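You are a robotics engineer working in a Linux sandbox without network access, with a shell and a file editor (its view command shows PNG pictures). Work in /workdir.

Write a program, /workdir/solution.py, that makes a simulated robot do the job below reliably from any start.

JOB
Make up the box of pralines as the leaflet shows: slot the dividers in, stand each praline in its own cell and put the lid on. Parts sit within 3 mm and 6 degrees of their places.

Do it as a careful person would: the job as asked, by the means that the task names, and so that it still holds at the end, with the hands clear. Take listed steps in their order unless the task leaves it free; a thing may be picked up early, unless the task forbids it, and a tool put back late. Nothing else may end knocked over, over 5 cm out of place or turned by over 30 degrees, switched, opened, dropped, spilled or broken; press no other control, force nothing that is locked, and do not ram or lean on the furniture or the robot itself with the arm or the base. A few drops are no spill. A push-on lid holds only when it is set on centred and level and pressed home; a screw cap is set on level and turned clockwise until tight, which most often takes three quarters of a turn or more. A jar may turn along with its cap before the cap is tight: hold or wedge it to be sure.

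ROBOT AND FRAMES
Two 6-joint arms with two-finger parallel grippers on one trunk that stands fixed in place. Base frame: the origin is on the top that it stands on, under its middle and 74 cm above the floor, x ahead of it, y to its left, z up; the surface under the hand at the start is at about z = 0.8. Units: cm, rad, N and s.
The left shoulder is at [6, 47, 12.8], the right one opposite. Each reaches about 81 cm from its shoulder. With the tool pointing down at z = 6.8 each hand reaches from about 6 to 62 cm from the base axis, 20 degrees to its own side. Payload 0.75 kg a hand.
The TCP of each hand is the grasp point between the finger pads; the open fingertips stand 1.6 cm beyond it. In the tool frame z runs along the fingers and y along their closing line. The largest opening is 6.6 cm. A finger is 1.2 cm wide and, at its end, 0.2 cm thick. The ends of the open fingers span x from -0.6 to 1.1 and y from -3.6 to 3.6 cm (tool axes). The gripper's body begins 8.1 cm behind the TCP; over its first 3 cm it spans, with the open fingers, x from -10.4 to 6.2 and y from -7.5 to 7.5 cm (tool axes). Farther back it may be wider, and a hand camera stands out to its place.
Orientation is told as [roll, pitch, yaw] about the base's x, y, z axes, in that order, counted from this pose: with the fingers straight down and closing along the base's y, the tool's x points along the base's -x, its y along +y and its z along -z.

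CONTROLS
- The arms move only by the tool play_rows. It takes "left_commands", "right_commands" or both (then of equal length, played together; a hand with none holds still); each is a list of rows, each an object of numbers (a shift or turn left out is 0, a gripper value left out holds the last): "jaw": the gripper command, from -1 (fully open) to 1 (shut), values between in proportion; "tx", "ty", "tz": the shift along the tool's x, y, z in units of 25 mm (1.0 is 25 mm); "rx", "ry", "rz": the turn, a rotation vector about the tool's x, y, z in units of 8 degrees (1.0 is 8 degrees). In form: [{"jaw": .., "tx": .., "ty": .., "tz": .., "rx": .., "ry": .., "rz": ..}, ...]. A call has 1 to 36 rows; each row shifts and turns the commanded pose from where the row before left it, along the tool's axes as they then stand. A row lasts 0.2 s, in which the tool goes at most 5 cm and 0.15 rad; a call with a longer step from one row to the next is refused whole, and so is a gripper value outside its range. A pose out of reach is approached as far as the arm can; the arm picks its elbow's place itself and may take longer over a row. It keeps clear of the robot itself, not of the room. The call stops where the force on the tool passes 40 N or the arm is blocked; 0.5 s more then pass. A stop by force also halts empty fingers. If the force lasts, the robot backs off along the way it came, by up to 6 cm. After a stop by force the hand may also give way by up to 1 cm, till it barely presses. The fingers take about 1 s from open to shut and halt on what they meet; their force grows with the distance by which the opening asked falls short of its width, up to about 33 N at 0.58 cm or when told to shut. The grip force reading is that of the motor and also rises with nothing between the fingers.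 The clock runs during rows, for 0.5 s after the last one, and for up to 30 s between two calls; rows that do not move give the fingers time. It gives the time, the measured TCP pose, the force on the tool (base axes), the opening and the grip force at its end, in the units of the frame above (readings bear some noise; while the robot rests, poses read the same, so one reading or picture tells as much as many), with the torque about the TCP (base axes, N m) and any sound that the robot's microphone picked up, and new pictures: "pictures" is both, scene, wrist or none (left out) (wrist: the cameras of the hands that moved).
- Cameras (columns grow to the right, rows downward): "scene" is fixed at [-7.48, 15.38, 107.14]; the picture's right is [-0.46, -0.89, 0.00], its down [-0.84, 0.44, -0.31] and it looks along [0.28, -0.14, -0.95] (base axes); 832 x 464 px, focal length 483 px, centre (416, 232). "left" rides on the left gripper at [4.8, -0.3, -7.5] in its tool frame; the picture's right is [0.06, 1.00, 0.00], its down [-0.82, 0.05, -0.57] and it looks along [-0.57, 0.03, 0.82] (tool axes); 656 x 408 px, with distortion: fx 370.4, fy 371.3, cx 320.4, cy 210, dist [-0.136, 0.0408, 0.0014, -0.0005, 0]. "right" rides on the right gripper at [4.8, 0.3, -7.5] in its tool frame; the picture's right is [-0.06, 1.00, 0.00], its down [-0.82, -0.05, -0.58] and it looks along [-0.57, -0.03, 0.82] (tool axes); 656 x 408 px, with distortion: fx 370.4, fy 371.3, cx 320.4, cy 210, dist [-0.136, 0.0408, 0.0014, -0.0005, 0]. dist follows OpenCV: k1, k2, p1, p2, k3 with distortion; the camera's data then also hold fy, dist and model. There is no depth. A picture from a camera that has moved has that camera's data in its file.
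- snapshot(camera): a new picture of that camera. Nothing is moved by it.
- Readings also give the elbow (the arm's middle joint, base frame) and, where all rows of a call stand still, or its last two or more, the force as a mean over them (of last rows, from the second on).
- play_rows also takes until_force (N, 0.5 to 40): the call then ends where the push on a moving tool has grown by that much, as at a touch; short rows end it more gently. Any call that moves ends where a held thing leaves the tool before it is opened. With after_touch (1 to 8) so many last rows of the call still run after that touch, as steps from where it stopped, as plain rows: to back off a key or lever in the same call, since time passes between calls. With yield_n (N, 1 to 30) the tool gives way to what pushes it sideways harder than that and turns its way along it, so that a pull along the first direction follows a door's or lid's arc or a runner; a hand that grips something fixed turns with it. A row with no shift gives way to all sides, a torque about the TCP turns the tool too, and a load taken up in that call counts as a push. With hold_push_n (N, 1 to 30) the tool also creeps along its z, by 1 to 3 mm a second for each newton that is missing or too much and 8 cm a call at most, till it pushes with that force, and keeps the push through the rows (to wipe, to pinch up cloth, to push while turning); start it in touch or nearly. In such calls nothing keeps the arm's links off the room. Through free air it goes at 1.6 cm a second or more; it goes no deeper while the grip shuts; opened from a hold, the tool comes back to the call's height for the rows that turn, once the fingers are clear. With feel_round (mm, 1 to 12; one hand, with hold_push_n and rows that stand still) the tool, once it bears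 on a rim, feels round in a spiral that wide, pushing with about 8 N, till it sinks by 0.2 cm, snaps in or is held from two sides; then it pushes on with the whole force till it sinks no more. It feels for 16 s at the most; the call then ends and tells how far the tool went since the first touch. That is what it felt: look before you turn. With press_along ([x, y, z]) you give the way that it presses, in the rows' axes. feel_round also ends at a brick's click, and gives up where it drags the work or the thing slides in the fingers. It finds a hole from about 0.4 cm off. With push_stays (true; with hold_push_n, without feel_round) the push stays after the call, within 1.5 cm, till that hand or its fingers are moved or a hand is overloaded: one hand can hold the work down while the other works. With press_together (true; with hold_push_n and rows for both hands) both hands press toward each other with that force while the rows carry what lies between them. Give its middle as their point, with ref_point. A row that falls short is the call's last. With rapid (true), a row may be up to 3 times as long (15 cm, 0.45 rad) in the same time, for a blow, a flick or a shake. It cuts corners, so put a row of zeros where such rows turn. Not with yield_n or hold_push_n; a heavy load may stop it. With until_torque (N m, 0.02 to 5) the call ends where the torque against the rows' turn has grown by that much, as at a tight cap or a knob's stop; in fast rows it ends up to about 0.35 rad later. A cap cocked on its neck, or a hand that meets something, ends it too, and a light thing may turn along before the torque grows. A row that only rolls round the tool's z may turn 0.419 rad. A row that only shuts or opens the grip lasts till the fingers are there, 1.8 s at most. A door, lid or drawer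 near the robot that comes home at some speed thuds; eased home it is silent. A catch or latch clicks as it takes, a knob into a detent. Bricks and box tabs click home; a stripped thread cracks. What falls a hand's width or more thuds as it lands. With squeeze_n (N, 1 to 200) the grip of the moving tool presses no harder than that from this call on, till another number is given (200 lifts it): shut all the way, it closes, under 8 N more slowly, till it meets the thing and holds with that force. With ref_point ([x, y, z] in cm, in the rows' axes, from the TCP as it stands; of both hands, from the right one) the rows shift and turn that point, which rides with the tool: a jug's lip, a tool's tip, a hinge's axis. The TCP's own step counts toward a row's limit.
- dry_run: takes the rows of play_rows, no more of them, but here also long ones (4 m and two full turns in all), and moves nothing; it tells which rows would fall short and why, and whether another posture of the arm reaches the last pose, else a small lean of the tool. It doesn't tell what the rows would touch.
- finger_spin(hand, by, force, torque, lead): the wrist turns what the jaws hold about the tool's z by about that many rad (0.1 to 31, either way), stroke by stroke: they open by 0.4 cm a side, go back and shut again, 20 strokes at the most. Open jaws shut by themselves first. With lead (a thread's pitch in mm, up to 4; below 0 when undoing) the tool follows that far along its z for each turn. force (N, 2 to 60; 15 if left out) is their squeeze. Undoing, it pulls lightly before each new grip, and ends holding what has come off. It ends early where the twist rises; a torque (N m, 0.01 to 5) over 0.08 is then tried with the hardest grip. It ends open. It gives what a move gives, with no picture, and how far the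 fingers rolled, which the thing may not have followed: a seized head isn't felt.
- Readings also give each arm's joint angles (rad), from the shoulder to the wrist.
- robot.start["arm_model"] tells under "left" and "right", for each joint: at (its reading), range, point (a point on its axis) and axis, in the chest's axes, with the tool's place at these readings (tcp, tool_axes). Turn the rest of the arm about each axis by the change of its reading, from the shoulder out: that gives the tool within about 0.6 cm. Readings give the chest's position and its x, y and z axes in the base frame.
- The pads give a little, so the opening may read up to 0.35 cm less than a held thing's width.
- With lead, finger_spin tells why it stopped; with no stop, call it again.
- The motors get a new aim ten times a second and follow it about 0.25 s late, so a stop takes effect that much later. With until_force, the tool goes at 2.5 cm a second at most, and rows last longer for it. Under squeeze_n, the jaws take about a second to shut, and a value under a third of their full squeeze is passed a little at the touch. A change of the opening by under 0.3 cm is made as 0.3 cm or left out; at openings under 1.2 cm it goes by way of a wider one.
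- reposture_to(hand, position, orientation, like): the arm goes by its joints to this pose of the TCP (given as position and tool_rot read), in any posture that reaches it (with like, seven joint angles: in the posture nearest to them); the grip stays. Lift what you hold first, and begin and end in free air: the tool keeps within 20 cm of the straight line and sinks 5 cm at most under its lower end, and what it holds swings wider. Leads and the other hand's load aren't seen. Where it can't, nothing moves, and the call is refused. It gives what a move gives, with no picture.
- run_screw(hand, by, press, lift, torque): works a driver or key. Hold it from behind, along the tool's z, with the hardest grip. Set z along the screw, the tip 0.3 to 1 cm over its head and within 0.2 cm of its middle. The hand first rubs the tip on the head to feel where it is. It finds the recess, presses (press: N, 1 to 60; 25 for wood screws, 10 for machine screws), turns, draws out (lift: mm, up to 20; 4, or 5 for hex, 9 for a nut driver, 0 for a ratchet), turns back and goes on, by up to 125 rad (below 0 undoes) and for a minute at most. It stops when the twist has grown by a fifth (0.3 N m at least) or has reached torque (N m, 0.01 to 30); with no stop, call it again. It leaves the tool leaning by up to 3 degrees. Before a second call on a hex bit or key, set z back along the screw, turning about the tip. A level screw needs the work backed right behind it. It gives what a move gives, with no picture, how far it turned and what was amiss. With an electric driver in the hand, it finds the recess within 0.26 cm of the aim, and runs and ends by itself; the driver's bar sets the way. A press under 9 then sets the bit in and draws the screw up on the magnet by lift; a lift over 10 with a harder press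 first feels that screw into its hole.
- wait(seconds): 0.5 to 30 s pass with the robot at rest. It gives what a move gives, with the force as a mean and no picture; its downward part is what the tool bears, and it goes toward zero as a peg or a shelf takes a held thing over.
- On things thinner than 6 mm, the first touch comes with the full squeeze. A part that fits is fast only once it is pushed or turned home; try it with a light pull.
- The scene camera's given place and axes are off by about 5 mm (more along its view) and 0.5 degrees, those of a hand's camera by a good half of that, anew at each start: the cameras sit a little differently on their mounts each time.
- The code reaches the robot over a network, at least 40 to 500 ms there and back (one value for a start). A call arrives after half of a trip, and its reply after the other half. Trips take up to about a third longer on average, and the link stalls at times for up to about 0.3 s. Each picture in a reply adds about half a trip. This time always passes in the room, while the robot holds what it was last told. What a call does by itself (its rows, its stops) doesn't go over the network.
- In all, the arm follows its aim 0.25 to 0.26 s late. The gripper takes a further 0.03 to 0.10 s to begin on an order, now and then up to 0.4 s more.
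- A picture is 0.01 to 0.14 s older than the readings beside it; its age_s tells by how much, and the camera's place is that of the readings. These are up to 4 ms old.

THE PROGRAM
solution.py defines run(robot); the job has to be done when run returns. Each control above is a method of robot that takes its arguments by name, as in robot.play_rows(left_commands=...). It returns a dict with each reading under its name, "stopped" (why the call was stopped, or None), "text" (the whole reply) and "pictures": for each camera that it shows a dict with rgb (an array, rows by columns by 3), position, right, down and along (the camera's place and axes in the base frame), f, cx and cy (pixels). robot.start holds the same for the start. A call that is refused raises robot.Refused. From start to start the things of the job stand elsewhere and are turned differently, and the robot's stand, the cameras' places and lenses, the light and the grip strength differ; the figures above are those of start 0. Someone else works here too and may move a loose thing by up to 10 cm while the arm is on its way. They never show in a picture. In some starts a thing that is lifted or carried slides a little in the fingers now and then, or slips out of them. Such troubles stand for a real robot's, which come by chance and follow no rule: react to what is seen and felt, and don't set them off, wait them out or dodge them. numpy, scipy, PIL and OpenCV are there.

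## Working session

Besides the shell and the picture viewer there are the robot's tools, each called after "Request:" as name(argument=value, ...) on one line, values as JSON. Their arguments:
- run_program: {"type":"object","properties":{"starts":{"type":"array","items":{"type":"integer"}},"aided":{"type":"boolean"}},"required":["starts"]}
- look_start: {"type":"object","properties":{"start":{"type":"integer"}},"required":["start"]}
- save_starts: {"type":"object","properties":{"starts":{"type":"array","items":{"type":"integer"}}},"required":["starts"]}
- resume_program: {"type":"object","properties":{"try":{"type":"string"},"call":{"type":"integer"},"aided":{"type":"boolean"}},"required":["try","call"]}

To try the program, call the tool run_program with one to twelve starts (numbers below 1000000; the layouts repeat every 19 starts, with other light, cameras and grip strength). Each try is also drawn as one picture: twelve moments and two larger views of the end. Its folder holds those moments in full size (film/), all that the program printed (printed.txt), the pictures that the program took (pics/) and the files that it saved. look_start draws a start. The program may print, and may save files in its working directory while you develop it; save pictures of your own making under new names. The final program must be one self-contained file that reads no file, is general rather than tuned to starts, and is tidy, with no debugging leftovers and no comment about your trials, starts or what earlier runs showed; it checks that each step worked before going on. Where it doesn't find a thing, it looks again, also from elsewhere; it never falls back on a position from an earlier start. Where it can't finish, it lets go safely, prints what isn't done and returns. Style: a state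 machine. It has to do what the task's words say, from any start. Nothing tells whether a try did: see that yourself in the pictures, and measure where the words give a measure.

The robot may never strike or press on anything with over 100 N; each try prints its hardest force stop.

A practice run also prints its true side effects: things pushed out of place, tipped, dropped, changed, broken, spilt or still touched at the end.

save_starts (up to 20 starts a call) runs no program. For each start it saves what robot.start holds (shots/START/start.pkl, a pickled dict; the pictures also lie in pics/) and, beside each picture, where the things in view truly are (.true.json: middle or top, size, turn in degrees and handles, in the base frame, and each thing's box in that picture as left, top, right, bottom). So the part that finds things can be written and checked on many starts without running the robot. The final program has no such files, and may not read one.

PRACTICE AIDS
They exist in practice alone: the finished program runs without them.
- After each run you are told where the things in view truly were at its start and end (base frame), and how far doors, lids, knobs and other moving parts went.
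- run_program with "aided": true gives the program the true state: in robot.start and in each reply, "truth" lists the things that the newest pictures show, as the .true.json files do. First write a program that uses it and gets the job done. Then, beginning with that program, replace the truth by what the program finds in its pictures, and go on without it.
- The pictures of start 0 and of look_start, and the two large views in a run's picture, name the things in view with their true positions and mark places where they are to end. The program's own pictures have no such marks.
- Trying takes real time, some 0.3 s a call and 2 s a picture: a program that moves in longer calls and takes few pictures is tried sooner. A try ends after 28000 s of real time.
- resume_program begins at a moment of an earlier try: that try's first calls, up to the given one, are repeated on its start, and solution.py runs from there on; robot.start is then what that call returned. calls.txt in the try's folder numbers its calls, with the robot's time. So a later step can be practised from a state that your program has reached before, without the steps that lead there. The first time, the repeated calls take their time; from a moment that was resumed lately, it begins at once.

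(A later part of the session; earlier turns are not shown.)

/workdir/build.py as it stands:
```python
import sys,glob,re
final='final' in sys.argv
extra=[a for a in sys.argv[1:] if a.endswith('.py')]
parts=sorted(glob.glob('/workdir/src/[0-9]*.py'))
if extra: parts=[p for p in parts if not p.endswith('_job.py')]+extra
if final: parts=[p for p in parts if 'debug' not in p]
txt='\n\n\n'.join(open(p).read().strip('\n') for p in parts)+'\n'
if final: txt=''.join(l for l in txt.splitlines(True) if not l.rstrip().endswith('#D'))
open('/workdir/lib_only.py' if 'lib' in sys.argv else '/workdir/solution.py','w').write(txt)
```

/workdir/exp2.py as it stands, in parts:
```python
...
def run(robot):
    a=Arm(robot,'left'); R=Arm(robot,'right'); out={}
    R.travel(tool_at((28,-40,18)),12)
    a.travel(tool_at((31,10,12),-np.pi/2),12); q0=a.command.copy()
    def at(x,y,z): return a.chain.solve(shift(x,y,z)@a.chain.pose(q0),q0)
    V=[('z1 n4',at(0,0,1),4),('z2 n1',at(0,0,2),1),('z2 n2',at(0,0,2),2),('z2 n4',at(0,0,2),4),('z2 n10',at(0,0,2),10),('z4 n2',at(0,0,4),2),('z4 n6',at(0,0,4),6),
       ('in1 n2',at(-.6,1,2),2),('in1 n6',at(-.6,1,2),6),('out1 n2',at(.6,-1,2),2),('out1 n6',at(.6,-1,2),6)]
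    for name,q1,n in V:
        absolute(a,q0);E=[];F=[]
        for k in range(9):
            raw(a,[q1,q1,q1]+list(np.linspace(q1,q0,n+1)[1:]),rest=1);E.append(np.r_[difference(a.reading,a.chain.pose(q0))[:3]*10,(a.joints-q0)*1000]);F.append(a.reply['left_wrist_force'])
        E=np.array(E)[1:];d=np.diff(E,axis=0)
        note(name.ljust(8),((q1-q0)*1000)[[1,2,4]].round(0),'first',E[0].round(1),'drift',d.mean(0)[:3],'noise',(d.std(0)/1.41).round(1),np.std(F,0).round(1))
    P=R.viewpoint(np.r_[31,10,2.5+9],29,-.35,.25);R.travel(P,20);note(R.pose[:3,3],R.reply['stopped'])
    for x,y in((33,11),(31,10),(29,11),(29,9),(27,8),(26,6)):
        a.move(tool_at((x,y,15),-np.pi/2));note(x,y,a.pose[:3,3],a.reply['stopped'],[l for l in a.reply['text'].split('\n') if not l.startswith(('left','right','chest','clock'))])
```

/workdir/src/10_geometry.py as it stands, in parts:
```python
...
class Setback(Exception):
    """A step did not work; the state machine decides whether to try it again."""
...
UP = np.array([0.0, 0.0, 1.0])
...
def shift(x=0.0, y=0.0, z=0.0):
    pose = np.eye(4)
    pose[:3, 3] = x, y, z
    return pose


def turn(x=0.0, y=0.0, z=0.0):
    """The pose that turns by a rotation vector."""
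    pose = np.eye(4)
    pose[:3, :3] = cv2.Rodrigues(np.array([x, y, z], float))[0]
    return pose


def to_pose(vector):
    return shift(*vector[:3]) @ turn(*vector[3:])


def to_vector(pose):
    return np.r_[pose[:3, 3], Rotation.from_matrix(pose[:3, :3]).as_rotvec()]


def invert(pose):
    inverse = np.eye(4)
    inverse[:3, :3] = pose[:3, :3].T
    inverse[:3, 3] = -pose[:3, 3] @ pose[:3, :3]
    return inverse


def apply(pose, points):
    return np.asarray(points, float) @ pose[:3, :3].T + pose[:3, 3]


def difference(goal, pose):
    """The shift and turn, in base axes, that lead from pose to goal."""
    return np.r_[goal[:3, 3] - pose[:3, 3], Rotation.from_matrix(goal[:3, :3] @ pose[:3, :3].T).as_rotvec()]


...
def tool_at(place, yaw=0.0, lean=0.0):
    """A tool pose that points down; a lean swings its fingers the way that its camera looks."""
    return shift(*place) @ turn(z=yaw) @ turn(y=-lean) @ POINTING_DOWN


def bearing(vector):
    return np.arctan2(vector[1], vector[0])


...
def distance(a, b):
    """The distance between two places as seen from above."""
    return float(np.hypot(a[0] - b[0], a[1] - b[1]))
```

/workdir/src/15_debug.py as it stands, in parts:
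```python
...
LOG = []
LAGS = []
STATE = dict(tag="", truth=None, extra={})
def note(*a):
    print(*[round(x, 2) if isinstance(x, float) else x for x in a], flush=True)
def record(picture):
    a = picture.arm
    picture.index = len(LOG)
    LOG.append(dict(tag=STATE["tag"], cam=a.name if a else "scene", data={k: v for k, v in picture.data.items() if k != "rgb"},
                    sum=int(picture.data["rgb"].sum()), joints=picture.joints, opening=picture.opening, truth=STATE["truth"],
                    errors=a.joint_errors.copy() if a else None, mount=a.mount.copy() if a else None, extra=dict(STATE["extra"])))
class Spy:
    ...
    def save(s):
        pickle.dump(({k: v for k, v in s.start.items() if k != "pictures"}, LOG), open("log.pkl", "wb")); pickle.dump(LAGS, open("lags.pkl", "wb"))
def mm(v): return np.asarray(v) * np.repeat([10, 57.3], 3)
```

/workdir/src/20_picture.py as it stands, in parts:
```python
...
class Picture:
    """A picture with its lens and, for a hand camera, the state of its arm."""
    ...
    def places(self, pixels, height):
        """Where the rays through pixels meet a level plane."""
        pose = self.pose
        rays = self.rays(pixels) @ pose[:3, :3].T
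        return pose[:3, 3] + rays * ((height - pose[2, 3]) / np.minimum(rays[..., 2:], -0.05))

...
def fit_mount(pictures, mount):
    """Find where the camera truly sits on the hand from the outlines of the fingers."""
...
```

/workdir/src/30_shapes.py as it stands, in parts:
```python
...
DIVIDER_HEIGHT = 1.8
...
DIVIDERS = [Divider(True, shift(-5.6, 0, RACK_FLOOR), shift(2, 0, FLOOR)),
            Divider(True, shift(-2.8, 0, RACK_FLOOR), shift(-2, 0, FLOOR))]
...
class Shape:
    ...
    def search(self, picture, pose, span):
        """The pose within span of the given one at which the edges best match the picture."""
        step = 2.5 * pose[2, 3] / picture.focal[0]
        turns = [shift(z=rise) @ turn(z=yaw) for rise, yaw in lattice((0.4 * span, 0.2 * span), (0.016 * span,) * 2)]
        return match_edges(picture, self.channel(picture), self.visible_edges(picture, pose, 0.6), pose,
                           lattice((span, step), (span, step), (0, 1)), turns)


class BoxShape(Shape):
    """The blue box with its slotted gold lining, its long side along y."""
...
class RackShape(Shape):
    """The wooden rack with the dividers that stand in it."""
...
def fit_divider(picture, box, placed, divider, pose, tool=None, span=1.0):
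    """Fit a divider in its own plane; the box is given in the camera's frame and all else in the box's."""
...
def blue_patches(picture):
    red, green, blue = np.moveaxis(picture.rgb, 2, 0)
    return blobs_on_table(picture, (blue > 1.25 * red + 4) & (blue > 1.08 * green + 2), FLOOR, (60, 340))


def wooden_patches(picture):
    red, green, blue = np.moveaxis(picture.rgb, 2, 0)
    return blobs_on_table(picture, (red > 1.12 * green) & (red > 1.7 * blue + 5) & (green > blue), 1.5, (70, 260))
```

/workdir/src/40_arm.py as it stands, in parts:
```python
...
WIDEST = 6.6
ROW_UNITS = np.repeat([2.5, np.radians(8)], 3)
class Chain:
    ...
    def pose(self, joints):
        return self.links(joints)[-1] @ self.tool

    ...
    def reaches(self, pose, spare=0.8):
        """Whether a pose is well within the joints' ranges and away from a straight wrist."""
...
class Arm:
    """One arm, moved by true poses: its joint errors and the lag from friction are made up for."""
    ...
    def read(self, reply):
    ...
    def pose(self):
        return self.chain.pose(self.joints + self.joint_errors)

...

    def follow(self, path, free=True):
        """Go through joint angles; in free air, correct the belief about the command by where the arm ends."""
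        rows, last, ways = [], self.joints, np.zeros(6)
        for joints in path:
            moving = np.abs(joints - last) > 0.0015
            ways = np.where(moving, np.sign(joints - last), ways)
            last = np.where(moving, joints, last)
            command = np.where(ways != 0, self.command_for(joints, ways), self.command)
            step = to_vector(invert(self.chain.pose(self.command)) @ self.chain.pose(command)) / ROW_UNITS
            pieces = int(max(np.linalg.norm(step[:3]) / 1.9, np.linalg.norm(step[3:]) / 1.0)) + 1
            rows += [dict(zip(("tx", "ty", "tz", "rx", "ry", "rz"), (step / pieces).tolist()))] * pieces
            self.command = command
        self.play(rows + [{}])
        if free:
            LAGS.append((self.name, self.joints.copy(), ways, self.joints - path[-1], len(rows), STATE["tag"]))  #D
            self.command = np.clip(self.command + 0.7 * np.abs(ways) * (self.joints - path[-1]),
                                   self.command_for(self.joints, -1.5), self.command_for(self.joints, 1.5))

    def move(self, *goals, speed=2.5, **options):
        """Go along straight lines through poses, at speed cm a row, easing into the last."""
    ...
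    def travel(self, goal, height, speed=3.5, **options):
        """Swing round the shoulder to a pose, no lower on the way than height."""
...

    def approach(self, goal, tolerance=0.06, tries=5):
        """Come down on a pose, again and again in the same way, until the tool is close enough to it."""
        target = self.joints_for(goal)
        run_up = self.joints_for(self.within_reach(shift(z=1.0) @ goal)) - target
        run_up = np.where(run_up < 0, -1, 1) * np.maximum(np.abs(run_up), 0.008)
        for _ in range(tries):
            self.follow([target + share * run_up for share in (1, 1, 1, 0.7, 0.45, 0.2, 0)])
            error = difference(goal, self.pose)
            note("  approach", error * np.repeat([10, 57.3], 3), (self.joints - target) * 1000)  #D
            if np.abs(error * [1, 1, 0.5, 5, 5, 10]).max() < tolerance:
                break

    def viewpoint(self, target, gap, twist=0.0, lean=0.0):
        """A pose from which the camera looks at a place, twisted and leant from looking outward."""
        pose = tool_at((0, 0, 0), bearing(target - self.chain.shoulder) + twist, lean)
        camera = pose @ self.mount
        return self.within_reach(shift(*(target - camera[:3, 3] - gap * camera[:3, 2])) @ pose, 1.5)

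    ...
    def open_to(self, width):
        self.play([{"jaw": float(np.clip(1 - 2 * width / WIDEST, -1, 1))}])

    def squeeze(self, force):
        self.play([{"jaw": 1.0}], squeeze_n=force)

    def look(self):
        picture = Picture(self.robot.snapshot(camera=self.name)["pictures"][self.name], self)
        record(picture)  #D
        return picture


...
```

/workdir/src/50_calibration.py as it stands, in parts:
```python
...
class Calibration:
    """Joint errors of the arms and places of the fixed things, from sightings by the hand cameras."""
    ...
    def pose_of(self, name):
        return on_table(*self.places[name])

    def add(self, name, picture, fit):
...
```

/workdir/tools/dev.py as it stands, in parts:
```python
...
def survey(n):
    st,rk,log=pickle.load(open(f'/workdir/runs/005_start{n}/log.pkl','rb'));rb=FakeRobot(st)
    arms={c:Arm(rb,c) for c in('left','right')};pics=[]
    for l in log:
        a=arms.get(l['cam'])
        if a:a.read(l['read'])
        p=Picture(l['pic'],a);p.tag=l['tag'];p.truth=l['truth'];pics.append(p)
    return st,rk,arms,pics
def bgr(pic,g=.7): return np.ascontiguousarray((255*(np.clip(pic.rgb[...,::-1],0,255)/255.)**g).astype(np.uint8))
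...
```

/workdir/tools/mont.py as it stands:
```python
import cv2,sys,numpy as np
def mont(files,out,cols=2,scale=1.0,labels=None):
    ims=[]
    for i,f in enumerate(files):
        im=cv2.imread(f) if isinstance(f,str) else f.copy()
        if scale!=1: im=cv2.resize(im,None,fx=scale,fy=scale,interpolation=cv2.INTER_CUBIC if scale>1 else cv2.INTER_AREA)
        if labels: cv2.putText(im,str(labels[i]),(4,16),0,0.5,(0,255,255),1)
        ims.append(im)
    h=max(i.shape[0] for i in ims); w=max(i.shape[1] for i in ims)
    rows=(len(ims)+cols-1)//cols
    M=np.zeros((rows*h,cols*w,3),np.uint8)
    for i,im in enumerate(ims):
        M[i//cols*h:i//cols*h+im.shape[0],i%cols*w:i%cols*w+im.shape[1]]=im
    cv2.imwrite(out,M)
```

```bash
cd /workdir && cat > t15.py <<'E'
exec(open('tools/dev.py').read())
st,rk,arms,pics=survey(20)
for i,p in enumerate(pics): print(i,p.tag,p.arm.name if p.arm else 'scene',np.round(p.pose[:3,3]),np.round(p.pose[:3,2],2))
print(pics[3].truth if not isinstance(pics[3].truth,(list,dict)) else str(pics[3].truth)[:1500])
E
python3 t15.py; cat shots/6/pics/000_scene.true.json | head -c 1500
```

```text
0 over right [ 16. -32.  35.] [ 0.27 -0.03 -0.96]
1 fing right [ 16. -32.  35.] [ 0.27 -0.03 -0.96]
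2 fing right [ 16. -32.  35.] [ 0.27 -0.03 -0.96]
3 over left [20. 36. 34.] [ 0.4   0.02 -0.91]
4 fing left [20. 36. 34.] [ 0.4   0.02 -0.91]
5 fing left [20. 36. 34.] [ 0.4   0.02 -0.92]
6 over right [ 25. -45.  34.] [ 0.26 -0.03 -0.97]
7 scene scene [-15.  55.  91.] [ 0.38 -0.48 -0.79]
8 lid left [18. 28. 24.] [ 0.58  0.02 -0.82]
9 rack left [ 6. 26. 22.] [ 0.58  0.03 -0.82]
10 rack left [13. 31. 17.] [ 0.04 -0.59 -0.81]
11 rack left [19. 31. 14.] [ 0.03 -0.58 -0.82]
12 rack left [16. 29. 21.] [ 0.04 -0.32 -0.95]
13 box left [21.  8. 16.] [ 0.04 -0.57 -0.82]
14 box left [21. 10. 25.] [ 0.03 -0.56 -0.83]
15 box left [21. 10. 17.] [ 0.03 -0.81 -0.58]
16 box left [15.  6. 20.] [ 0.44 -0.38 -0.81]
17 box left [13.  0. 16.] [ 0.58  0.04 -0.82]
18 box left [16.  3. 24.] [ 0.26  0.06 -0.96]
19 box left [15. -6. 20.] [ 0.39  0.43 -0.81]
20 box left [14. -0. 29.] [ 0.49  0.06 -0.87]
21 over left [13. 40. 34.] [ 0.41  0.02 -0.91]
22 over right [ 21. -15.  32.] [ 0.49 -0.04 -0.87]
23 over right [ 10. -11.  32.] [ 0.22 -0.05 -0.97]
24 box right [ 9. -7. 22.] [ 0.57  0.14 -0.81]
25 box right [ 18. -13.  18.] [ 0.05  0.58 -0.81]
26 box right [ 18. -18.  25.] [ 0.04  0.57 -0.82]
27 box right [ 21. -11.  16.] [ 0.04  0.82 -0.57]
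28 box right [12. -9. 19.] [ 0.52  0.46 -0.72]
29 near right [ 10. -21.  17.] [ 0.57  0.13 -0.81]
30 near right [ 12. -32.  17.] [ 0.58 -0.03 -0.81]
31 near right [ 24. -32.  17.] [ 0.57 -0.03 -0.82]
[{'name': 'long divider', 'centre': [10.9, 26.0, 1.7], 'size': [16.4, 0.2, 1.8], 'yaw': -90.0, 'tilt': 0, 'foot_top_z': [0.8, 2.6]}, {'name': 'long divider', 'centre': [13.7, 26.0, 1.7], 'size': [16.4, 0.2, 1.8], 'yaw': -90.0, 'tilt': 0, 'foot_top_z': [0.8, 2.6]}, {'name': 'short divider', 'centre': [16.5, 26.0, 1.7], 'size': [12.4, 0.2, 1.8], 'yaw': -90.0, 'tilt': 0, 'foot_top_z': [0.8, 2.6]}, {'name': 'short divider', 'centre': [19.3, 26.0, 1.7], 'size': [12.4, 0.2, 1.8], 'yaw': -90.0, 'tilt': 0, 'foot_top_z': [0.8, 2.6]}, {'name': 'short divider', 'centre': [22.1, 26.0, 1.7], 'size': [12.4, 0.2, 1.8], 'yaw': -90.0, 'tilt': 0, 'foot_top_z': [0.8, 2.6]}, {'name': 'dark praline', 'centre': [36.3, -1.3, 1.2], 'size': [2.9, 2.9, 2.3], 'yaw': -9.0, 'tilt': 0, 'foot_top_z': [0.0, 2.3]}, {'name': 'dark praline', 'centre': [6.1, -9.8, 1.2], 'size': [2.9, 2.9, 2.3], 'yaw': 120.0, 'tilt': 0, 'foot_top_z': [0.0, 2.3]}, {'name': 'dark praline', 'centre': [24.8, -22.0, 2.6], 'size': [2.9, 2.9, 2.3], 'yaw': 162.0, 'tilt': 0, 'foot_top_z': [1.4, 3.7]}, {'name': 'dark praline', 'centre': [35.2, -40.3, 1.2], 'size': [2.9, 2.9, 2.3], 'yaw': -82.0, 'tilt': 0, 'foot_top_z': [0.0, 2.3]}, {'name': 'cherry praline', 'centre': [17.0, -34.1, 2.7], 'size': [2.8, 2.8, 2.5], 'yaw': -167.0, 'tilt': 0, 'foot_top_z': [1.4, 3.9]}, {'name': 'cherry praline', 'centre': [39.0, -7.0, 1.3], 'size': [2.8, 2.8, 2.5], 'yaw': -176.0, 'tilt': 0, 'foot_top_z': [0.0, 2.5]}, {'name': 'cherry praline', 'centre': [9.2, 
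{"time_s": 0.0, "things": [{"name": "long divider", "centre": [10.9, 26.0, 1.7], "size": [16.4, 0.2, 1.8], "yaw": -90.0, "tilt": 0, "foot_top_z": [0.8, 2.6], "box": [378, 334, 429, 392]}, {"name": "long divider", "centre": [13.7, 26.0, 1.7], "size": [16.4, 0.2, 1.8], "yaw": -90.0, "tilt": 0, "foot_top_z": [0.8, 2.6], "box": [367, 327, 418, 385]}, {"name": "short divider", "centre": [16.5, 26.0, 1.7], "size": [12.4, 0.2, 1.8], "yaw": -90.0, "tilt": 0, "foot_top_z": [0.8, 2.6], "box": [363, 326, 402, 370]}, {"name": "short divider", "centre": [19.3, 26.0, 1.7], "size": [12.4, 0.2, 1.8], "yaw": -90.0, "tilt": 0, "foot_top_z": [0.8, 2.6], "box": [361, 319, 392, 355]}, {"name": "short divider", "centre": [22.1, 26.0, 1.7], "size": [12.4, 0.2, 1.8], "yaw": -90.0, "tilt": 0, "foot_top_z": [0.8, 2.6], "box": [361, 313, 383, 339]}, {"name": "dark praline", "centre": [35.9, 2.3, 1.2], "size": [2.9, 2.9, 2.3], "yaw": -173.0, "tilt": 0, "foot_top_z": [0.0, 2.3], "box": [382, 236, 391, 249]}, {"name": "dark praline", "centre": [7.4, -10.9, 1.2], "size": [2.9, 2.9, 2.3], "yaw": -153.0, "tilt": 0, "foot_top_z": [0.0, 2.3], "box": [507, 259, 520, 272]}, {"name": "dark praline", "centre": [17.4, -15.1, 1.4], "size": [2.9, 2.9, 2.3], "yaw": 0.0, "tilt": 90, "foot_top_z": [-0.4, 3.2], "box": [483, 227, 496, 240]}, {"name": "cherry praline", "centre": [24.3, -47.8, 1.3], "size": [2.8, 2.8, 2.5], "yaw": 55.0, "tilt": 0, "foot_top_z": [0.0, 2.5], "box": [528, 151, 538, 162]}, {"name": "cherry pral
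```

```bash
cd /workdir && cat > t15.py <<'E'
exec(open('tools/dev.py').read())
ims=[]
for n,idx in ((20,(22,29)),(24,(23,30)),(26,(8,31))):
    st,rk,arms,pics=survey(n)
    for i in idx: ims.append(bgr(pics[i],.9)[::-1,::-1].copy())
mont(ims,'v/a.png',cols=2,scale=1)
E
python3 t15.py
```

```text
(no output)
```

View /workdir/v/a.png

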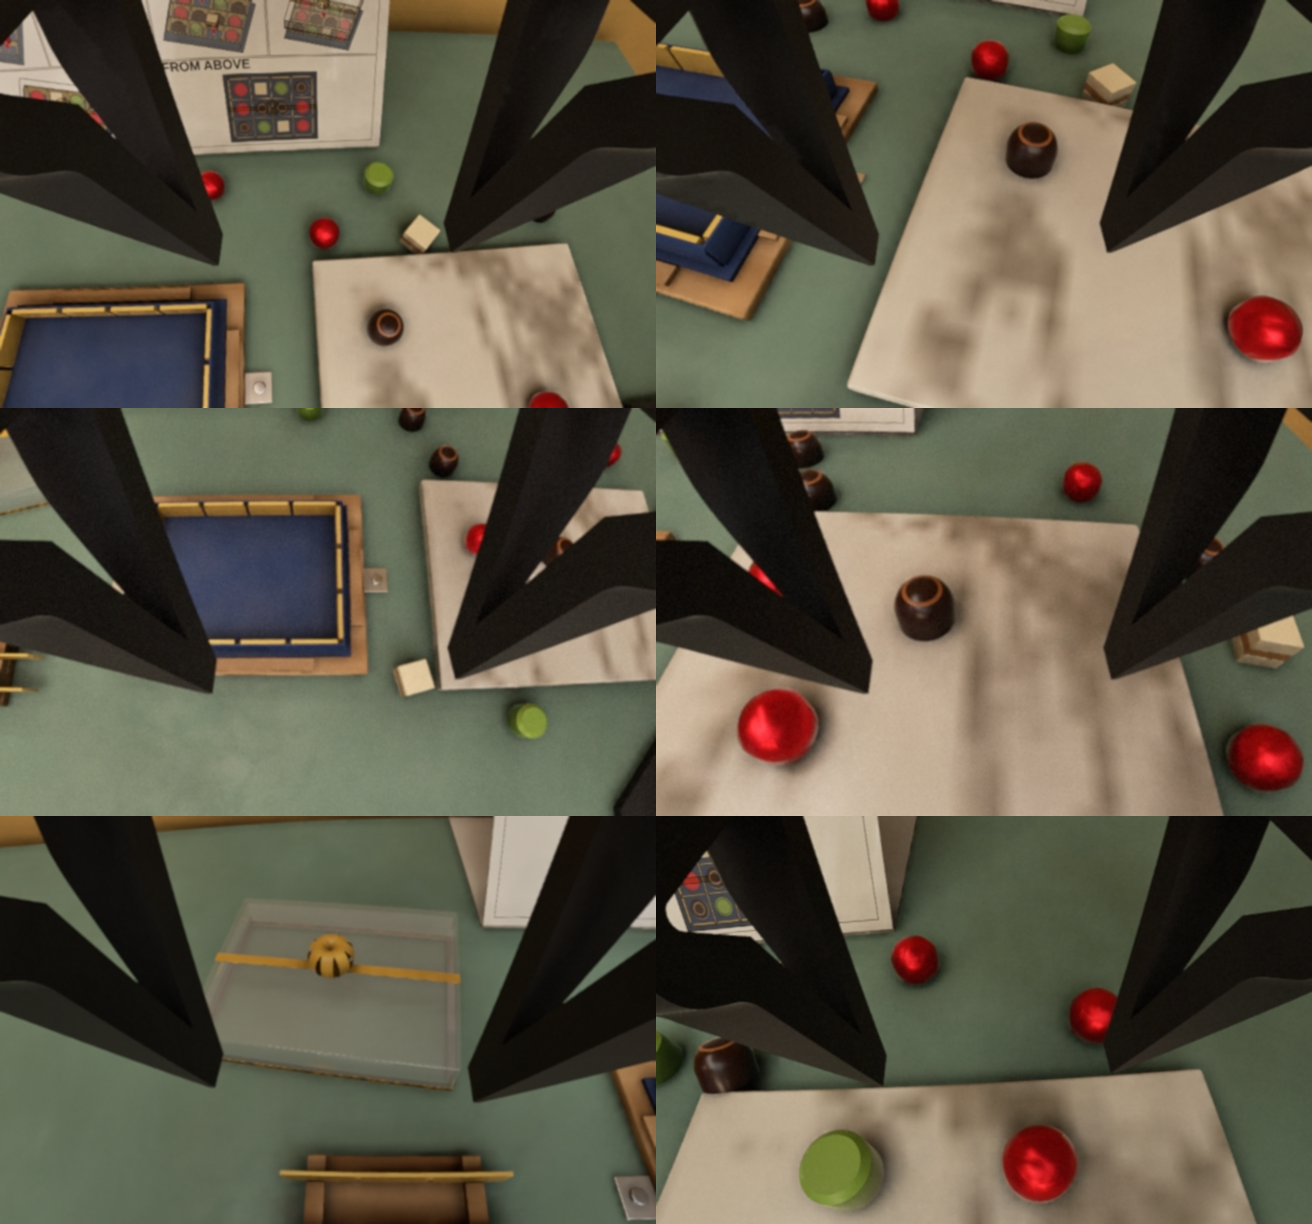

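```bash
cd /workdir && cat > exp3.py <<'E'
def dry(arm, poses):
    rows, last = [], arm.chain.pose(arm.command)
    for p in poses:
        step = to_vector(invert(last) @ p) / ROW_UNITS; last = p
        rows.append(dict(zip(("tx", "ty", "tz", "rx", "ry", "rz"), step.tolist())))
    r = arm.robot.dry_run(**{f"{arm.name}_commands": rows})
    return r
def run(robot):
    L, R = Arm(robot, 'left'), Arm(robot, 'right')
    L.travel(tool_at((33, 42, 26), 0, .1), 22)
    R.travel(tool_at((20, -30, 15), 0.8, 0), 15)
    r = dry(R, [tool_at((6, y, 3), np.pi / 2, 0) for y in np.arange(-22, -6, 1.)])
    print({k: v for k, v in r.items() if k not in ('pictures',)})
    import re
    for name, f in (('fwd', lambda d: tool_at((0, -d, 3), np.pi / 2, 0)), ('side', lambda d: tool_at((0, -d, 3), 0, 0)),
                    ('lean30', lambda d: tool_at((0, -d, 3), np.pi / 2, .52)), ('lean45', lambda d: tool_at((0, -d, 3), np.pi / 2, .78)),
                    ('diag', lambda d: tool_at((0, -d, 3), np.pi / 4, 0)), ('back', lambda d: tool_at((0, -d, 3), -.8, 0)), ('fwdhigh', lambda d: tool_at((0, -d, 13), np.pi / 2, 0))):
        r = dry(R, [f(d) for d in np.arange(25, 4, -1.)])
        print(name, r['text'][:420])
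E
python3 build.py exp3.py
```

```text
(no output)
```

Request:
run_program(starts=[2])

```text
start 2: the program ran to its end; ended at 8 s after 10 calls; force stops 0; side effects: none; picture: runs/012_start2/film.png
truly, at the start (base frame, cm): long divider middle [20.9, 36.0, 1.7], turned -90.0 degrees; long divider middle [23.7, 36.0, 1.7], turned -90.0 degrees; short divider middle [26.5, 36.0, 1.7], turned -90.0 degrees; short divider middle [29.3, 36.0, 1.7], turned -90.0 degrees; short divider middle [32.1, 36.0, 1.7], turned -90.0 degrees; dark praline middle [49.1, 1.4, 1.2], turned -140.0 degrees; dark praline middle [42.7, -35.0, 1.2], turned 162.0 degrees; dark praline middle [43.4, -9.4, 1.2], turned 29.0 degrees; dark praline middle [35.5, -26.6, 2.6], turned 141.0 degrees; cherry praline middle [35.4, -14.7, 2.7], turned 142.0 degrees; cherry praline middle [19.2, -9.7, 1.3], turned -171.0 degrees; cherry praline middle [12.3, -5.3, 1.3], turned 55.0 degrees; cherry praline middle [12.5, -17.6, 1.3], turned -17.0 degrees; pistachio praline middle [32.0, -6.8, 2.6], turned 147.0 degrees; pistachio praline middle [18.9, -21.5, 1.2], turned 102.0 degrees; layered praline middle [43.9, -2.4, 1.2], turned 8.0 degrees
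truly, at the end (base frame, cm): long divider middle [20.9, 36.0, 1.7], turned -90.0 degrees; long divider middle [23.7, 36.0, 1.7], turned -90.0 degrees; short divider middle [26.5, 36.0, 1.7], turned -90.0 degrees; short divider middle [29.3, 36.0, 1.7], turned -90.0 degrees; short divider middle [32.1, 36.0, 1.7], turned -90.0 degrees; dark praline middle [49.1, 1.4, 1.2], turned -140.0 degrees; dark praline middle [42.7, -35.0, 1.2], turned 162.0 degrees; dark praline middle [43.4, -9.4, 1.2], turned 29.0 degrees; dark praline middle [35.5, -26.6, 2.6], turned 141.0 degrees; cherry praline middle [35.4, -14.7, 2.7], turned 142.0 degrees; cherry praline middle [19.2, -9.7, 1.3], turned -171.0 degrees; cherry praline middle [12.3, -5.3, 1.3], turned 55.0 degrees; cherry praline middle [12.5, -17.6, 1.3], turned -17.0 degrees; pistachio praline middle [32.0, -6.8, 2.6], turned 147.0 degrees; pistachio praline middle [18.9, -21.5, 1.2], turned 102.0 degrees; layered praline middle [43.9, -2.4, 1.2], turned 8.0 degrees
{'stopped': None, 'text': 'every row is in reach', 'every row is in reach': ''}
fwd right hand would fall short: row 13, 14, 15, 16, 17, 18, 19, 20, 21 (row 13: the arm would meet the robot's body; short by 0.6 cm and 0.0 rad; no clear posture reaches the last pose from here)
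side right hand would fall short: row 16, 17, 18, 19, 20, 21 (row 16: the arm would meet the robot's body; short by 0.4 cm and 0.0 rad; no clear posture reaches the last pose from here)
lean30 right hand would fall short: row 20, 21 (row 20: the arm would meet the robot's body; short by 0.4 cm and 0.0 rad; no clear posture reaches the last pose from here)
lean45 right hand would fall short: row 21 (row 21: the arm would meet the robot's body; short by 0.4 cm and 0.0 rad; no clear posture reaches the last pose from here)
diag right hand would fall short: row 17, 18, 19, 20, 21 (row 17: the arm would meet the robot's body; short by 0.4 cm and 0.0 rad; no clear posture reaches the last pose from here)
back right hand would fall short: row 17, 18, 19, 20, 21 (row 17: the arm would meet the robot's body; short by 0.6 cm and 0.0 rad; no clear posture reaches the last pose from here)
fwdhigh every row is in reach
```

```bash
cd /workdir && python3 - <<'E'
import re
s=open('src/40_arm.py').read()
s=s.replace('''    def follow(self, path, free=True):
        """Go through joint angles; in free air, correct the belief about the command by where the arm ends."""''','''    def follow(self, path, trust=0.7):
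        """Go through joint angles, and put a share of what is missed at the end down to drift of the command."""''')
s=s.replace('''        if free:
            LAGS''','''        if trust:
            LAGS''')
s=s.replace("self.command + 0.7 * np.abs(ways)","self.command + trust * np.abs(ways)")
s=s.replace('''    def approach(self, goal, tolerance=0.06, tries=5):''','''    def approach(self, goal, tolerance=0.07, tries=5):''')
s=s.replace('''        for _ in range(tries):
            self.follow([target + share * run_up for share in (1, 1, 1, 0.7, 0.45, 0.2, 0)])
            error = difference(goal, self.pose)
            note("  approach", error * np.repeat([10, 57.3], 3), (self.joints - target) * 1000)  #D
            if np.abs(error * [1, 1, 0.5, 5, 5, 10]).max() < tolerance:
                break
''','''        for count in range(tries):
            self.follow([target + share * run_up for share in (1, 1, 1, 0.7, 0.45, 0.2, 0)], 1.4 / (2 + count))
            error = difference(goal, self.pose)
            if np.abs(error * [1, 1, 0.4, 4, 4, 8]).max() < tolerance * (1 + 0.15 * count):
                break
        note("  approach", count + 1, error * np.repeat([10, 57.3], 3))  #D
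        self.check_arrival(goal, 0.4)

    def check_arrival(self, goal, tolerance):
        if np.linalg.norm(difference(goal, self.pose)[:3]) > tolerance:
            self.command = self.joints
            raise Setback(f"the {self.name} hand did not get to its place")
''')
open('src/40_arm.py','w').write(s)
E
cat > src/60_room.py <<'E'
# ---------------------------------------------------------------- keeping clear

HAND_BODY = np.array([*product(np.linspace(-10.4, 6.2, 6), np.linspace(-7.5, 7.5, 5), (-8.1, -11.1)),
                      *product((-5, 0, 5), (-5, 0, 5), (-15, -19, -23)),
                      *product((-2.9, 1.8), (-6.5, 0, 6.5), (-5.5,)), (6.5, 0, -6.0)])
HAND = np.r_[HAND_BODY, [(0, y, z) for y in (-2, 2) for z in (-2.5, 1.5)]]


def gap_between_hands(one, other):
    return np.linalg.norm(apply(one, HAND)[:, None] - apply(other, HAND), axis=2).min()
E
cat > src/90_job.py <<'E'
# ---------------------------------------------------------------- the job

class Job:
    def __init__(self, robot):
        self.robot = robot
        self.left, self.right = self.arms = [Arm(robot, "left"), Arm(robot, "right")]
        self.calibration = Calibration(self.arms)
        self.slotted = []
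        self.grip = None

    # ---- looking

    def park(self, arm):
        arm.travel(tool_at((33, 42 * arm.side, 26), 0, 0.1), 18)

    def overview(self):
        """Pictures from the scene camera and from both hands, wherever they are."""
        scene = Picture(self.robot.snapshot(camera="scene")["pictures"]["scene"])
        record(scene)  #D
        return [scene] + [arm.look() for arm in self.arms]

    def sight(self, arm, name, shape, view, span=0.0):
        """Look at a fixed thing from a viewpoint and, if it is there, calibrate by it."""
        arm.travel(arm.viewpoint(self.calibration.pose_of(name)[:3, 3] + 2 * UP, *view), 8)
        picture = arm.look()
        pose = invert(picture.pose) @ self.calibration.pose_of(name)
        fit = shape.fit(picture, shape.search(picture, pose, span) if span else pose)
        note(name, arm.name, picture.index, fit.share, fit.agreeing, mm(difference(picture.pose @ fit.pose, self.calibration.pose_of(name))))  #D
        if fit.share > 0.7 and fit.agreeing > 60:
            self.calibration.add(name, picture, fit)
            return True
        return False

    def locate(self, picture, name, shape):
        """The pose of a fixed thing as a hand sees it from where it is now."""
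        expected = self.calibration.pose_of(name)
        fit = shape.fit(picture, invert(picture.pose) @ expected, (0.15, 0.006), (6, 4, 3, 2))
        note("  locate", name, picture.index, fit.share, fit.agreeing, mm(difference(picture.arm.pose, picture.pose @ fit.pose @ invert(expected) @ picture.arm.pose))[:3])  #D
        return picture.pose @ fit.pose if fit.agreeing > 25 else expected

    # ---- states

    def set_up_cameras(self):
        for arm in self.arms:
            self.park(arm)
            wide = arm.look()
            arm.open_to(1.4)
            arm.mount = fit_mount([wide, arm.look()], arm.mount)
            arm.open_to(WIDEST)
        return self.find_box

    def find_box(self):
        self.pictures = self.overview()
        patches = sorted((patch for p in self.pictures for patch in blue_patches(p)), key=lambda patch: -patch[3])
        for patch in patches[:4]:
            self.calibration.places["box"] = np.array(patch[:3])
            if self.sight(self.right, "box", BoxShape(), (32, 0, -0.1), 3.5):
                return self.calibrate
        raise Setback("the box was not found")

    def calibrate(self):
        for arm in (self.right, self.left):
            seen = arm is self.right or self.sight(arm, "box", BoxShape(), (32, 0, -0.1), 3.5)
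            for view in ((27, -0.6, 0), (25, 0.7, 0), (24, 0, 0.3)):
                seen += self.sight(arm, "box", BoxShape(), view, (3.5, 1.5, 0, 0)[seen])
            if seen < 3:
                raise Setback(f"the {arm.name} hand does not see the box well")
            if arm is self.right:
                self.park(arm)
        return self.find_rack

    def find_rack(self):
        box, shape = self.calibration.places["box"], RackShape(DIVIDERS)
        patches = [patch for p in self.pictures for patch in wooden_patches(p) if distance(patch, box) > 15]
        for patch in sorted(patches, key=lambda patch: distance(patch, box))[:4]:
            self.calibration.places["rack"] = np.r_[patch[:2], box[2]]
            if self.sight(self.left, "rack", shape, (28, 0, -0.1), 3) and self.sight(self.left, "rack", shape, (22, -0.9, 0)):
                return self.post_watch
        raise Setback("the rack was not found")

    def divider_grip(self, divider):
        """The tool's pose in the divider's frame: as upright as the arm's reach allows."""
        slot = shift(z=4) @ self.calibration.pose_of("box") @ divider.in_box
        pinch = shift(0, -1.0 if divider.long else 0, DIVIDER_HEIGHT - 0.95)
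        grips = [pinch @ tool_at((0, 0, 0), -np.pi / 2, lean) @ shift(-0.22, 0, -1.55) for lean in np.radians([0, 8, 16, 24, 30])]
        return next((grip for grip in grips if self.left.chain.reaches(slot @ grip)), grips[-1])

    def post_watch(self):
        """Set the right hand where it sees both kinds of divider aslant and is out of the left one's way."""
        box = self.calibration.pose_of("box")
        work = [shift(z=rise) @ box @ d.in_box @ self.divider_grip(d) for d in DIVIDERS for rise in (0, 5)]
        twist = self.calibration.places["box"][2] + np.pi / 4 - bearing(box[:3, 3] - self.right.chain.shoulder)
        views = [self.right.viewpoint(box[:3, 3] + 2.5 * UP, gap, twist, 0.25) for gap in range(30, 46)]
        view = next((view for view in views if min(gap_between_hands(view, pose) for pose in work) > 6), views[-1])
        note("watch gap", 30 + [v is view for v in views].index(True))  #D
        self.right.travel(view, 12)
        return self.take_divider

    def take_divider(self):
        divider, arm = DIVIDERS[len(self.slotted)], self.left
        STATE["tag"] = f"div{len(self.slotted)}"  #D
        grip = self.divider_grip(divider)
        arm.open_to(1.8)
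        arm.travel(shift(z=1.6) @ self.calibration.pose_of("rack") @ divider.in_rack @ grip, 8)
        slot = self.locate(arm.look(), "rack", RackShape(DIVIDERS[len(self.slotted):])) @ divider.in_rack
        arm.approach(slot @ grip, 0.12, 3)
        arm.squeeze(200)
        note("  grip", arm.opening, arm.grip_force)  #D
        self.grip = to_pose(to_vector(invert(slot) @ arm.pose @ invert(grip)) * [0, 1, 1, 1, 0, 0]) @ grip
        arm.move(shift(z=3) @ arm.pose, speed=1)
        return self.slot_divider

    def watch_divider(self, divider, box, held=True):
        """The divider's pose in the box as the right hand sees it."""
        picture, tool = self.right.look(), invert(box) @ self.left.pose
        seen = invert(picture.pose) @ self.locate(picture, "box", BoxShape(self.slotted))
        fit = fit_divider(picture, seen, self.slotted, divider, tool @ invert(self.grip) if held else divider.in_box, tool)
        LOG[-1]["extra"] = dict(box=seen, div=fit.pose, k=len(self.slotted), tool=tool)  #D
        note("  watch", fit.share, fit.agreeing, "slip", mm(to_vector(self.grip @ invert(tool) @ fit.pose))[1:4], "at", mm(to_vector(invert(divider.in_box) @ fit.pose)))  #D
        if fit.share < 0.6 or fit.agreeing < 25:
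            raise Setback("the divider is not where it should be")
        if held:
            self.grip = to_pose(to_vector(invert(fit.pose) @ tool @ invert(self.grip)) * [0, 1, 1, 1, 0, 0]) @ self.grip
        return fit.pose

    def slot_divider(self):
        """Set one end of the divider in its slot, push it against the wall and level the divider down."""
        divider, arm = DIVIDERS[len(self.slotted)], self.left
        box, tilt = self.calibration.pose_of("box"), 0.43 / divider.half_length

        def tool_for(along, height, pitch):
            return box @ divider.in_box @ shift(0, along, height) @ turn(x=pitch) @ self.grip

        arm.travel(tool_for(0.09, 3.3, tilt), min(9, arm.pose[2, 3] + 1))
        box = self.locate(arm.look(), "box", BoxShape(self.slotted))
        self.watch_divider(divider, box)
        arm.approach(tool_for(0.09, 2.66, tilt))
        arm.move(tool_for(0.09, 1.7, tilt), tool_for(-0.14, 1.55, tilt), tool_for(-0.12, 0.7, 0), tool_for(0, -0.2, 0),
                 speed=0.2, trust=0)
        note("  pressed", mm(difference(tool_for(0, 0, 0), arm.pose)), arm.reply["left_wrist_force"])  #D
        if not is_seated(divider, self.watch_divider(divider, box)):
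            arm.move(shift(z=3.3) @ arm.pose, speed=0.6, trust=0)
            raise Setback("the divider did not go into its slots")
        arm.open_to(1.3)
        arm.move(shift(z=4) @ arm.pose, speed=1)
        self.slotted.append(divider)
        return self.take_divider if len(self.slotted) < len(DIVIDERS) else self.finish

    def finish(self):
        self.park(self.right)
        self.left.open_to(WIDEST)
        self.left.travel(self.left.viewpoint(self.calibration.pose_of("box")[:3, 3], 25), 8)
        self.left.look()
        self.park(self.left)


def is_seated(divider, pose):
    offset = to_vector(invert(divider.in_box) @ pose)
    return offset[2] + abs(offset[3]) * divider.half_length < 0.22


def run(robot):
    robot = Spy(robot)  #D
    job = Job(robot)
    state, setbacks = job.set_up_cameras, 0
    try:  #D
      while state and setbacks < 5:
        try:
            note("STATE", state.__name__, robot.calls, robot.clock)  #D
            state, setbacks = state(), 0
        except Setback as setback:
            setbacks += 1
            print("SETBACK", setback)
    finally:  #D
        robot.save(); note('calls', robot.calls, 'clock', robot.clock)  #D
        print("\n" * 60)  #D
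E
python3 build.py
```

```text
(no output)
```

Request:
run_program(starts=[2,5])

```text
start 2: the program ran to its end; ended at 254 s after 133 calls; force stops 0; side effects: praline short1 is still touched; picture: runs/013_start2/film.png
truly, at the start (base frame, cm): long divider middle [20.9, 36.0, 1.7], turned -90.0 degrees; long divider middle [23.7, 36.0, 1.7], turned -90.0 degrees; short divider middle [26.5, 36.0, 1.7], turned -90.0 degrees; short divider middle [29.3, 36.0, 1.7], turned -90.0 degrees; short divider middle [32.1, 36.0, 1.7], turned -90.0 degrees; dark praline middle [49.1, 1.4, 1.2], turned -140.0 degrees; dark praline middle [42.7, -35.0, 1.2], turned 162.0 degrees; dark praline middle [43.4, -9.4, 1.2], turned 29.0 degrees; dark praline middle [35.5, -26.6, 2.6], turned 141.0 degrees; cherry praline middle [35.4, -14.7, 2.7], turned 142.0 degrees; cherry praline middle [19.2, -9.7, 1.3], turned -171.0 degrees; cherry praline middle [12.3, -5.3, 1.3], turned 55.0 degrees; cherry praline middle [12.5, -17.6, 1.3], turned -17.0 degrees; pistachio praline middle [32.0, -6.8, 2.6], turned 147.0 degrees; pistachio praline middle [18.9, -21.5, 1.2], turned 102.0 degrees; layered praline middle [43.9, -2.4, 1.2], turned 8.0 degrees
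truly, at the end (base frame, cm): long divider middle [33.1, 9.9, 2.1], turned -90.0 degrees; long divider middle [29.1, 9.9, 2.1], turned -90.0 degrees; short divider middle [31.1, 5.9, 2.1], turned 0.0 degrees; short divider middle [31.1, 9.8, 3.1], turned 1.0 degrees; short divider middle [32.1, 36.0, 1.7], turned -90.0 degrees; dark praline middle [49.1, 1.4, 1.2], turned -140.0 degrees; dark praline middle [42.7, -35.0, 1.2], turned 162.0 degrees; dark praline middle [43.4, -9.4, 1.2], turned 29.0 degrees; dark praline middle [35.5, -26.6, 2.6], turned 141.0 degrees; cherry praline middle [35.4, -14.7, 2.7], turned 142.0 degrees; cherry praline middle [19.2, -9.7, 1.3], turned -171.0 degrees; cherry praline middle [12.3, -5.3, 1.3], turned 55.0 degrees; cherry praline middle [12.5, -17.6, 1.3], turned -17.0 degrees; pistachio praline middle [32.0, -6.8, 2.6], turned 147.0 degrees; layered praline middle [43.9, -2.4, 1.2], turned 8.0 degrees; layered praline middle [31.9, -37.8, 1.2], turned 93.0 degrees

  locate box 30 0.91 188 [-2.61  1.91  0.32]
  locate box 31 0.87 289 [-0.61  0.45 -0.86]
  watch 0.77 72 slip [ 1.15 -0.15 -0.34] at [ 0.32  6.04 31.75  3.62  0.78 -0.18]
  approach 3 [ 0.16  0.01  0.1  -0.16 -0.14 -0.17]
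  pressed [  0.95   3.72 -16.39   1.19   0.5    0.15] [-5.6, 6.6, 32.4]
  locate box 32 0.8 266 [-0.97 -0.04 -0.75]
  watch 0.88 73 slip [-0.19  0.7  -0.21] at [-4.05  0.62 17.1  -0.7   1.24 -0.13]
SETBACK the divider did not go into its slots
STATE slot_divider 99 192.1
  locate box 33 0.91 194 [-2.21  2.07  0.07]
  locate box 34 0.85 283 [-0.73  0.19 -0.67]
  watch 0.74 63 slip [0.84 0.62 0.58] at [ 2.5   1.57 33.91  4.39  0.77 -0.31]
  approach 4 [0.8  0.08 1.34 0.17 0.17 0.14]
  pressed [  1.69   1.04 -10.67   0.47   0.26   0.25] [-4.2, 4.7, 26.5]
  locate box 35 0.81 271 [-1.07 -0.26 -0.31]
  watch 0.97 66 slip [0.79 0.88 5.5 ] at [-1.11  2.4  11.53  5.24  0.52 -0.26]
SETBACK the divider did not go into its slots
STATE slot_divider 109 211.0
  locate box 36 0.84 179 [-2.35 -0.23  0.08]
  locate box 37 0.86 284 [-0.74  0.08 -1.72]
  watch 0.77 67 slip [1.13 0.94 0.06] at [-1.04  4.7  34.28  3.87 -0.1  -0.16]
  approach 1 [ 0.21  0.05  0.31  0.21 -0.12  0.03]
  pressed [-0.05 -0.02 -0.8  -0.23  0.33  0.03] [-1.4, 2.9, 8.9]
  locate box 38 0.81 271 [-0.45 -1.17 -1.42]
  watch 0.55 31 slip [ 1.69  3.89 -6.71] at [ 0.08  1.54  4.66 -7.05 -0.18 -0.04]
SETBACK the divider is not where it should be
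STATE slot_divider 115 220.4
  locate box 39 0.9 193 [-0.89 -0.02  0.33]
  locate box 40 0.85 282 [ 0.14 -1.62 -0.93]
  watch 0.79 68 slip [-0.37 -0.95 -0.39] at [ 1.51  1.7  31.28  3.59  0.32 -0.41]
  approach 2 [-0.06  0.09 -0.62  0.18  0.21 -0.06]
  pressed [-1.12  0.66 -0.1   0.05  0.27 -0.09] [0.6, -1.6, 9.4]
  locate box 41 0.8 265 [-0.59 -0.81 -1.  ]
  watch 0.65 40 slip [ 1.41  4.51 -5.07] at [-0.7   0.21  4.59 -5.34  0.08  0.09]
SETBACK the divider did not go into its slots
STATE slot_divider 123 235.3
  locate box 42 0.92 190 [-2.14  0.42  0.03]
  locate box 43 0.85 283 [-0.54 -0.64 -1.06]
  watch 0.85 77 slip [-1.4  -4.8   4.82] at [-0.01  2.31 28.13  8.76  0.45 -0.12]
  approach 5 [-1.09 -0.    0.56 -0.09  0.06  0.15]
  pressed [-0.71  2.28 -8.51  0.66  0.57 -0.36] [-3.0, 2.1, 19.9]
  locate box 44 0.8 267 [-0.62  0.13 -0.42]
  watch 0.52 42 slip [-0.11 10.57 -1.99] at [-2.38 -0.91 19.07 -2.54  0.71  0.4 ]
SETBACK the divider is not where it should be
calls 133 clock 253.9

start 5: the program ran to its end; ended at 82 s after 45 calls; force stops 0; side effects: none; picture: runs/013_start5/film.png
truly, at the start (base frame, cm): long divider middle [20.9, 21.0, 1.7], turned -90.0 degrees; long divider middle [23.7, 21.0, 1.7], turned -90.0 degrees; short divider middle [26.5, 21.0, 1.7], turned -90.0 degrees; short divider middle [29.3, 21.0, 1.7], turned -90.0 degrees; short divider middle [32.1, 21.0, 1.7], turned -90.0 degrees; dark praline middle [33.0, -33.9, 2.6], turned 144.0 degrees; dark praline middle [49.4, -21.5, 1.2], turned 129.0 degrees; dark praline middle [38.7, -50.4, 1.2], turned -10.0 degrees; dark praline middle [43.7, -24.3, 1.2], turned 51.0 degrees; cherry praline middle [45.7, -43.5, 1.3], turned -121.0 degrees; cherry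 praline middle [26.3, -49.3, 1.3], turned 65.0 degrees; cherry praline middle [26.7, -28.8, 2.7], turned 169.0 degrees; cherry praline middle [34.1, -26.1, 2.7], turned 69.0 degrees; pistachio praline middle [18.1, -28.9, 1.2], turned -99.0 degrees; pistachio praline middle [50.3, -10.5, 1.2], turned 175.0 degrees; layered praline middle [32.7, -52.0, 1.2], turned 80.0 degrees
truly, at the end (base frame, cm): long divider middle [20.9, 21.0, 1.7], turned -90.0 degrees; long divider middle [23.7, 21.0, 1.7], turned -90.0 degrees; short divider middle [26.5, 21.0, 1.7], turned -90.0 degrees; short divider middle [29.3, 21.0, 1.7], turned -90.0 degrees; short divider middle [32.1, 21.0, 1.7], turned -90.0 degrees; dark praline middle [49.4, -21.5, 1.2], turned 129.0 degrees; dark praline middle [38.7, -50.4, 1.2], turned -10.0 degrees; dark praline middle [43.7, -24.3, 1.2], turned 51.0 degrees; cherry praline middle [45.7, -43.5, 1.3], turned -121.0 degrees; cherry praline middle [26.3, -49.3, 1.3], turned 65.0 degrees; cherry praline middle [34.1, -26.1, 2.7], turned 69.0 degrees; pistachio praline middle [18.1, -28.9, 1.2], turned -99.0 degrees; pistachio praline middle [50.3, -10.5, 1.2], turned 175.0 degrees; layered praline middle [32.7, -52.0, 1.2], turned 80.0 degrees; layered praline middle [22.0, -19.2, 1.2], turned -166.0 degrees; clear box lid middle [44.7, 24.6, 2.7], turned -77.0 degrees
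STATE set_up_cameras 0 0
STATE find_box 10 15.4
box right 7 0.77 193 [-12.72  -5.46  19.13   1.44   2.54  -2.74]
STATE calibrate 15 20.6
box right 8 0.64 135 [ 0.42 -2.16 -7.75 -1.02 -4.91 -0.17]
box right 9 0.66 191 [-3.82  0.77  3.41  1.17  1.43 -0.21]
box right 10 0.5 90 [-1.62 -5.34 -1.38 -0.61 -1.52 -0.58]
SETBACK the right hand does not see the box well
STATE calibrate 21 32.9
box right 11 0.63 128 [-0.21 -2.54 -7.3  -1.27 -4.76 -0.21]
box right 12 0.66 190 [-3.71  0.64  3.78  1.07  1.32 -0.27]
box right 13 0.51 92 [-1.51 -5.01 -1.19 -0.76 -1.49 -0.65]
SETBACK the right hand does not see the box well
STATE calibrate 27 45.0
box right 14 0.63 134 [-0.15 -2.39 -7.27 -1.11 -4.72 -0.24]
box right 15 0.66 188 [-3.72  0.74  3.23  1.05  1.49 -0.17]
box right 16 0.68 117 [ -6.54 -14.62   6.42   0.14   1.88  -0.35]
SETBACK the right hand does not see the box well
STATE calibrate 33 57.0
box right 17 0.63 127 [-3.49 -1.96 -2.64 -1.92 -2.97 -0.77]
box right 18 0.64 185 [-4.19  0.48  3.77  0.98  1.39 -0.25]
box right 19 0.66 116 [ -6.65 -14.66   5.68   0.37   1.88  -0.38]
SETBACK the right hand does not see the box well
STATE calibrate 39 69.1
box right 20 0.64 130 [-2.87 -2.3  -2.71 -2.01 -3.09 -0.88]
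box right 21 0.63 182 [-3.5   0.66  2.91  1.18  1.41 -0.24]
box right 22 0.5 91 [ -4.19 -10.89   1.68   1.16   0.17  -0.08]
SETBACK the right hand does not see the box well
calls 45 clock 81.1
```

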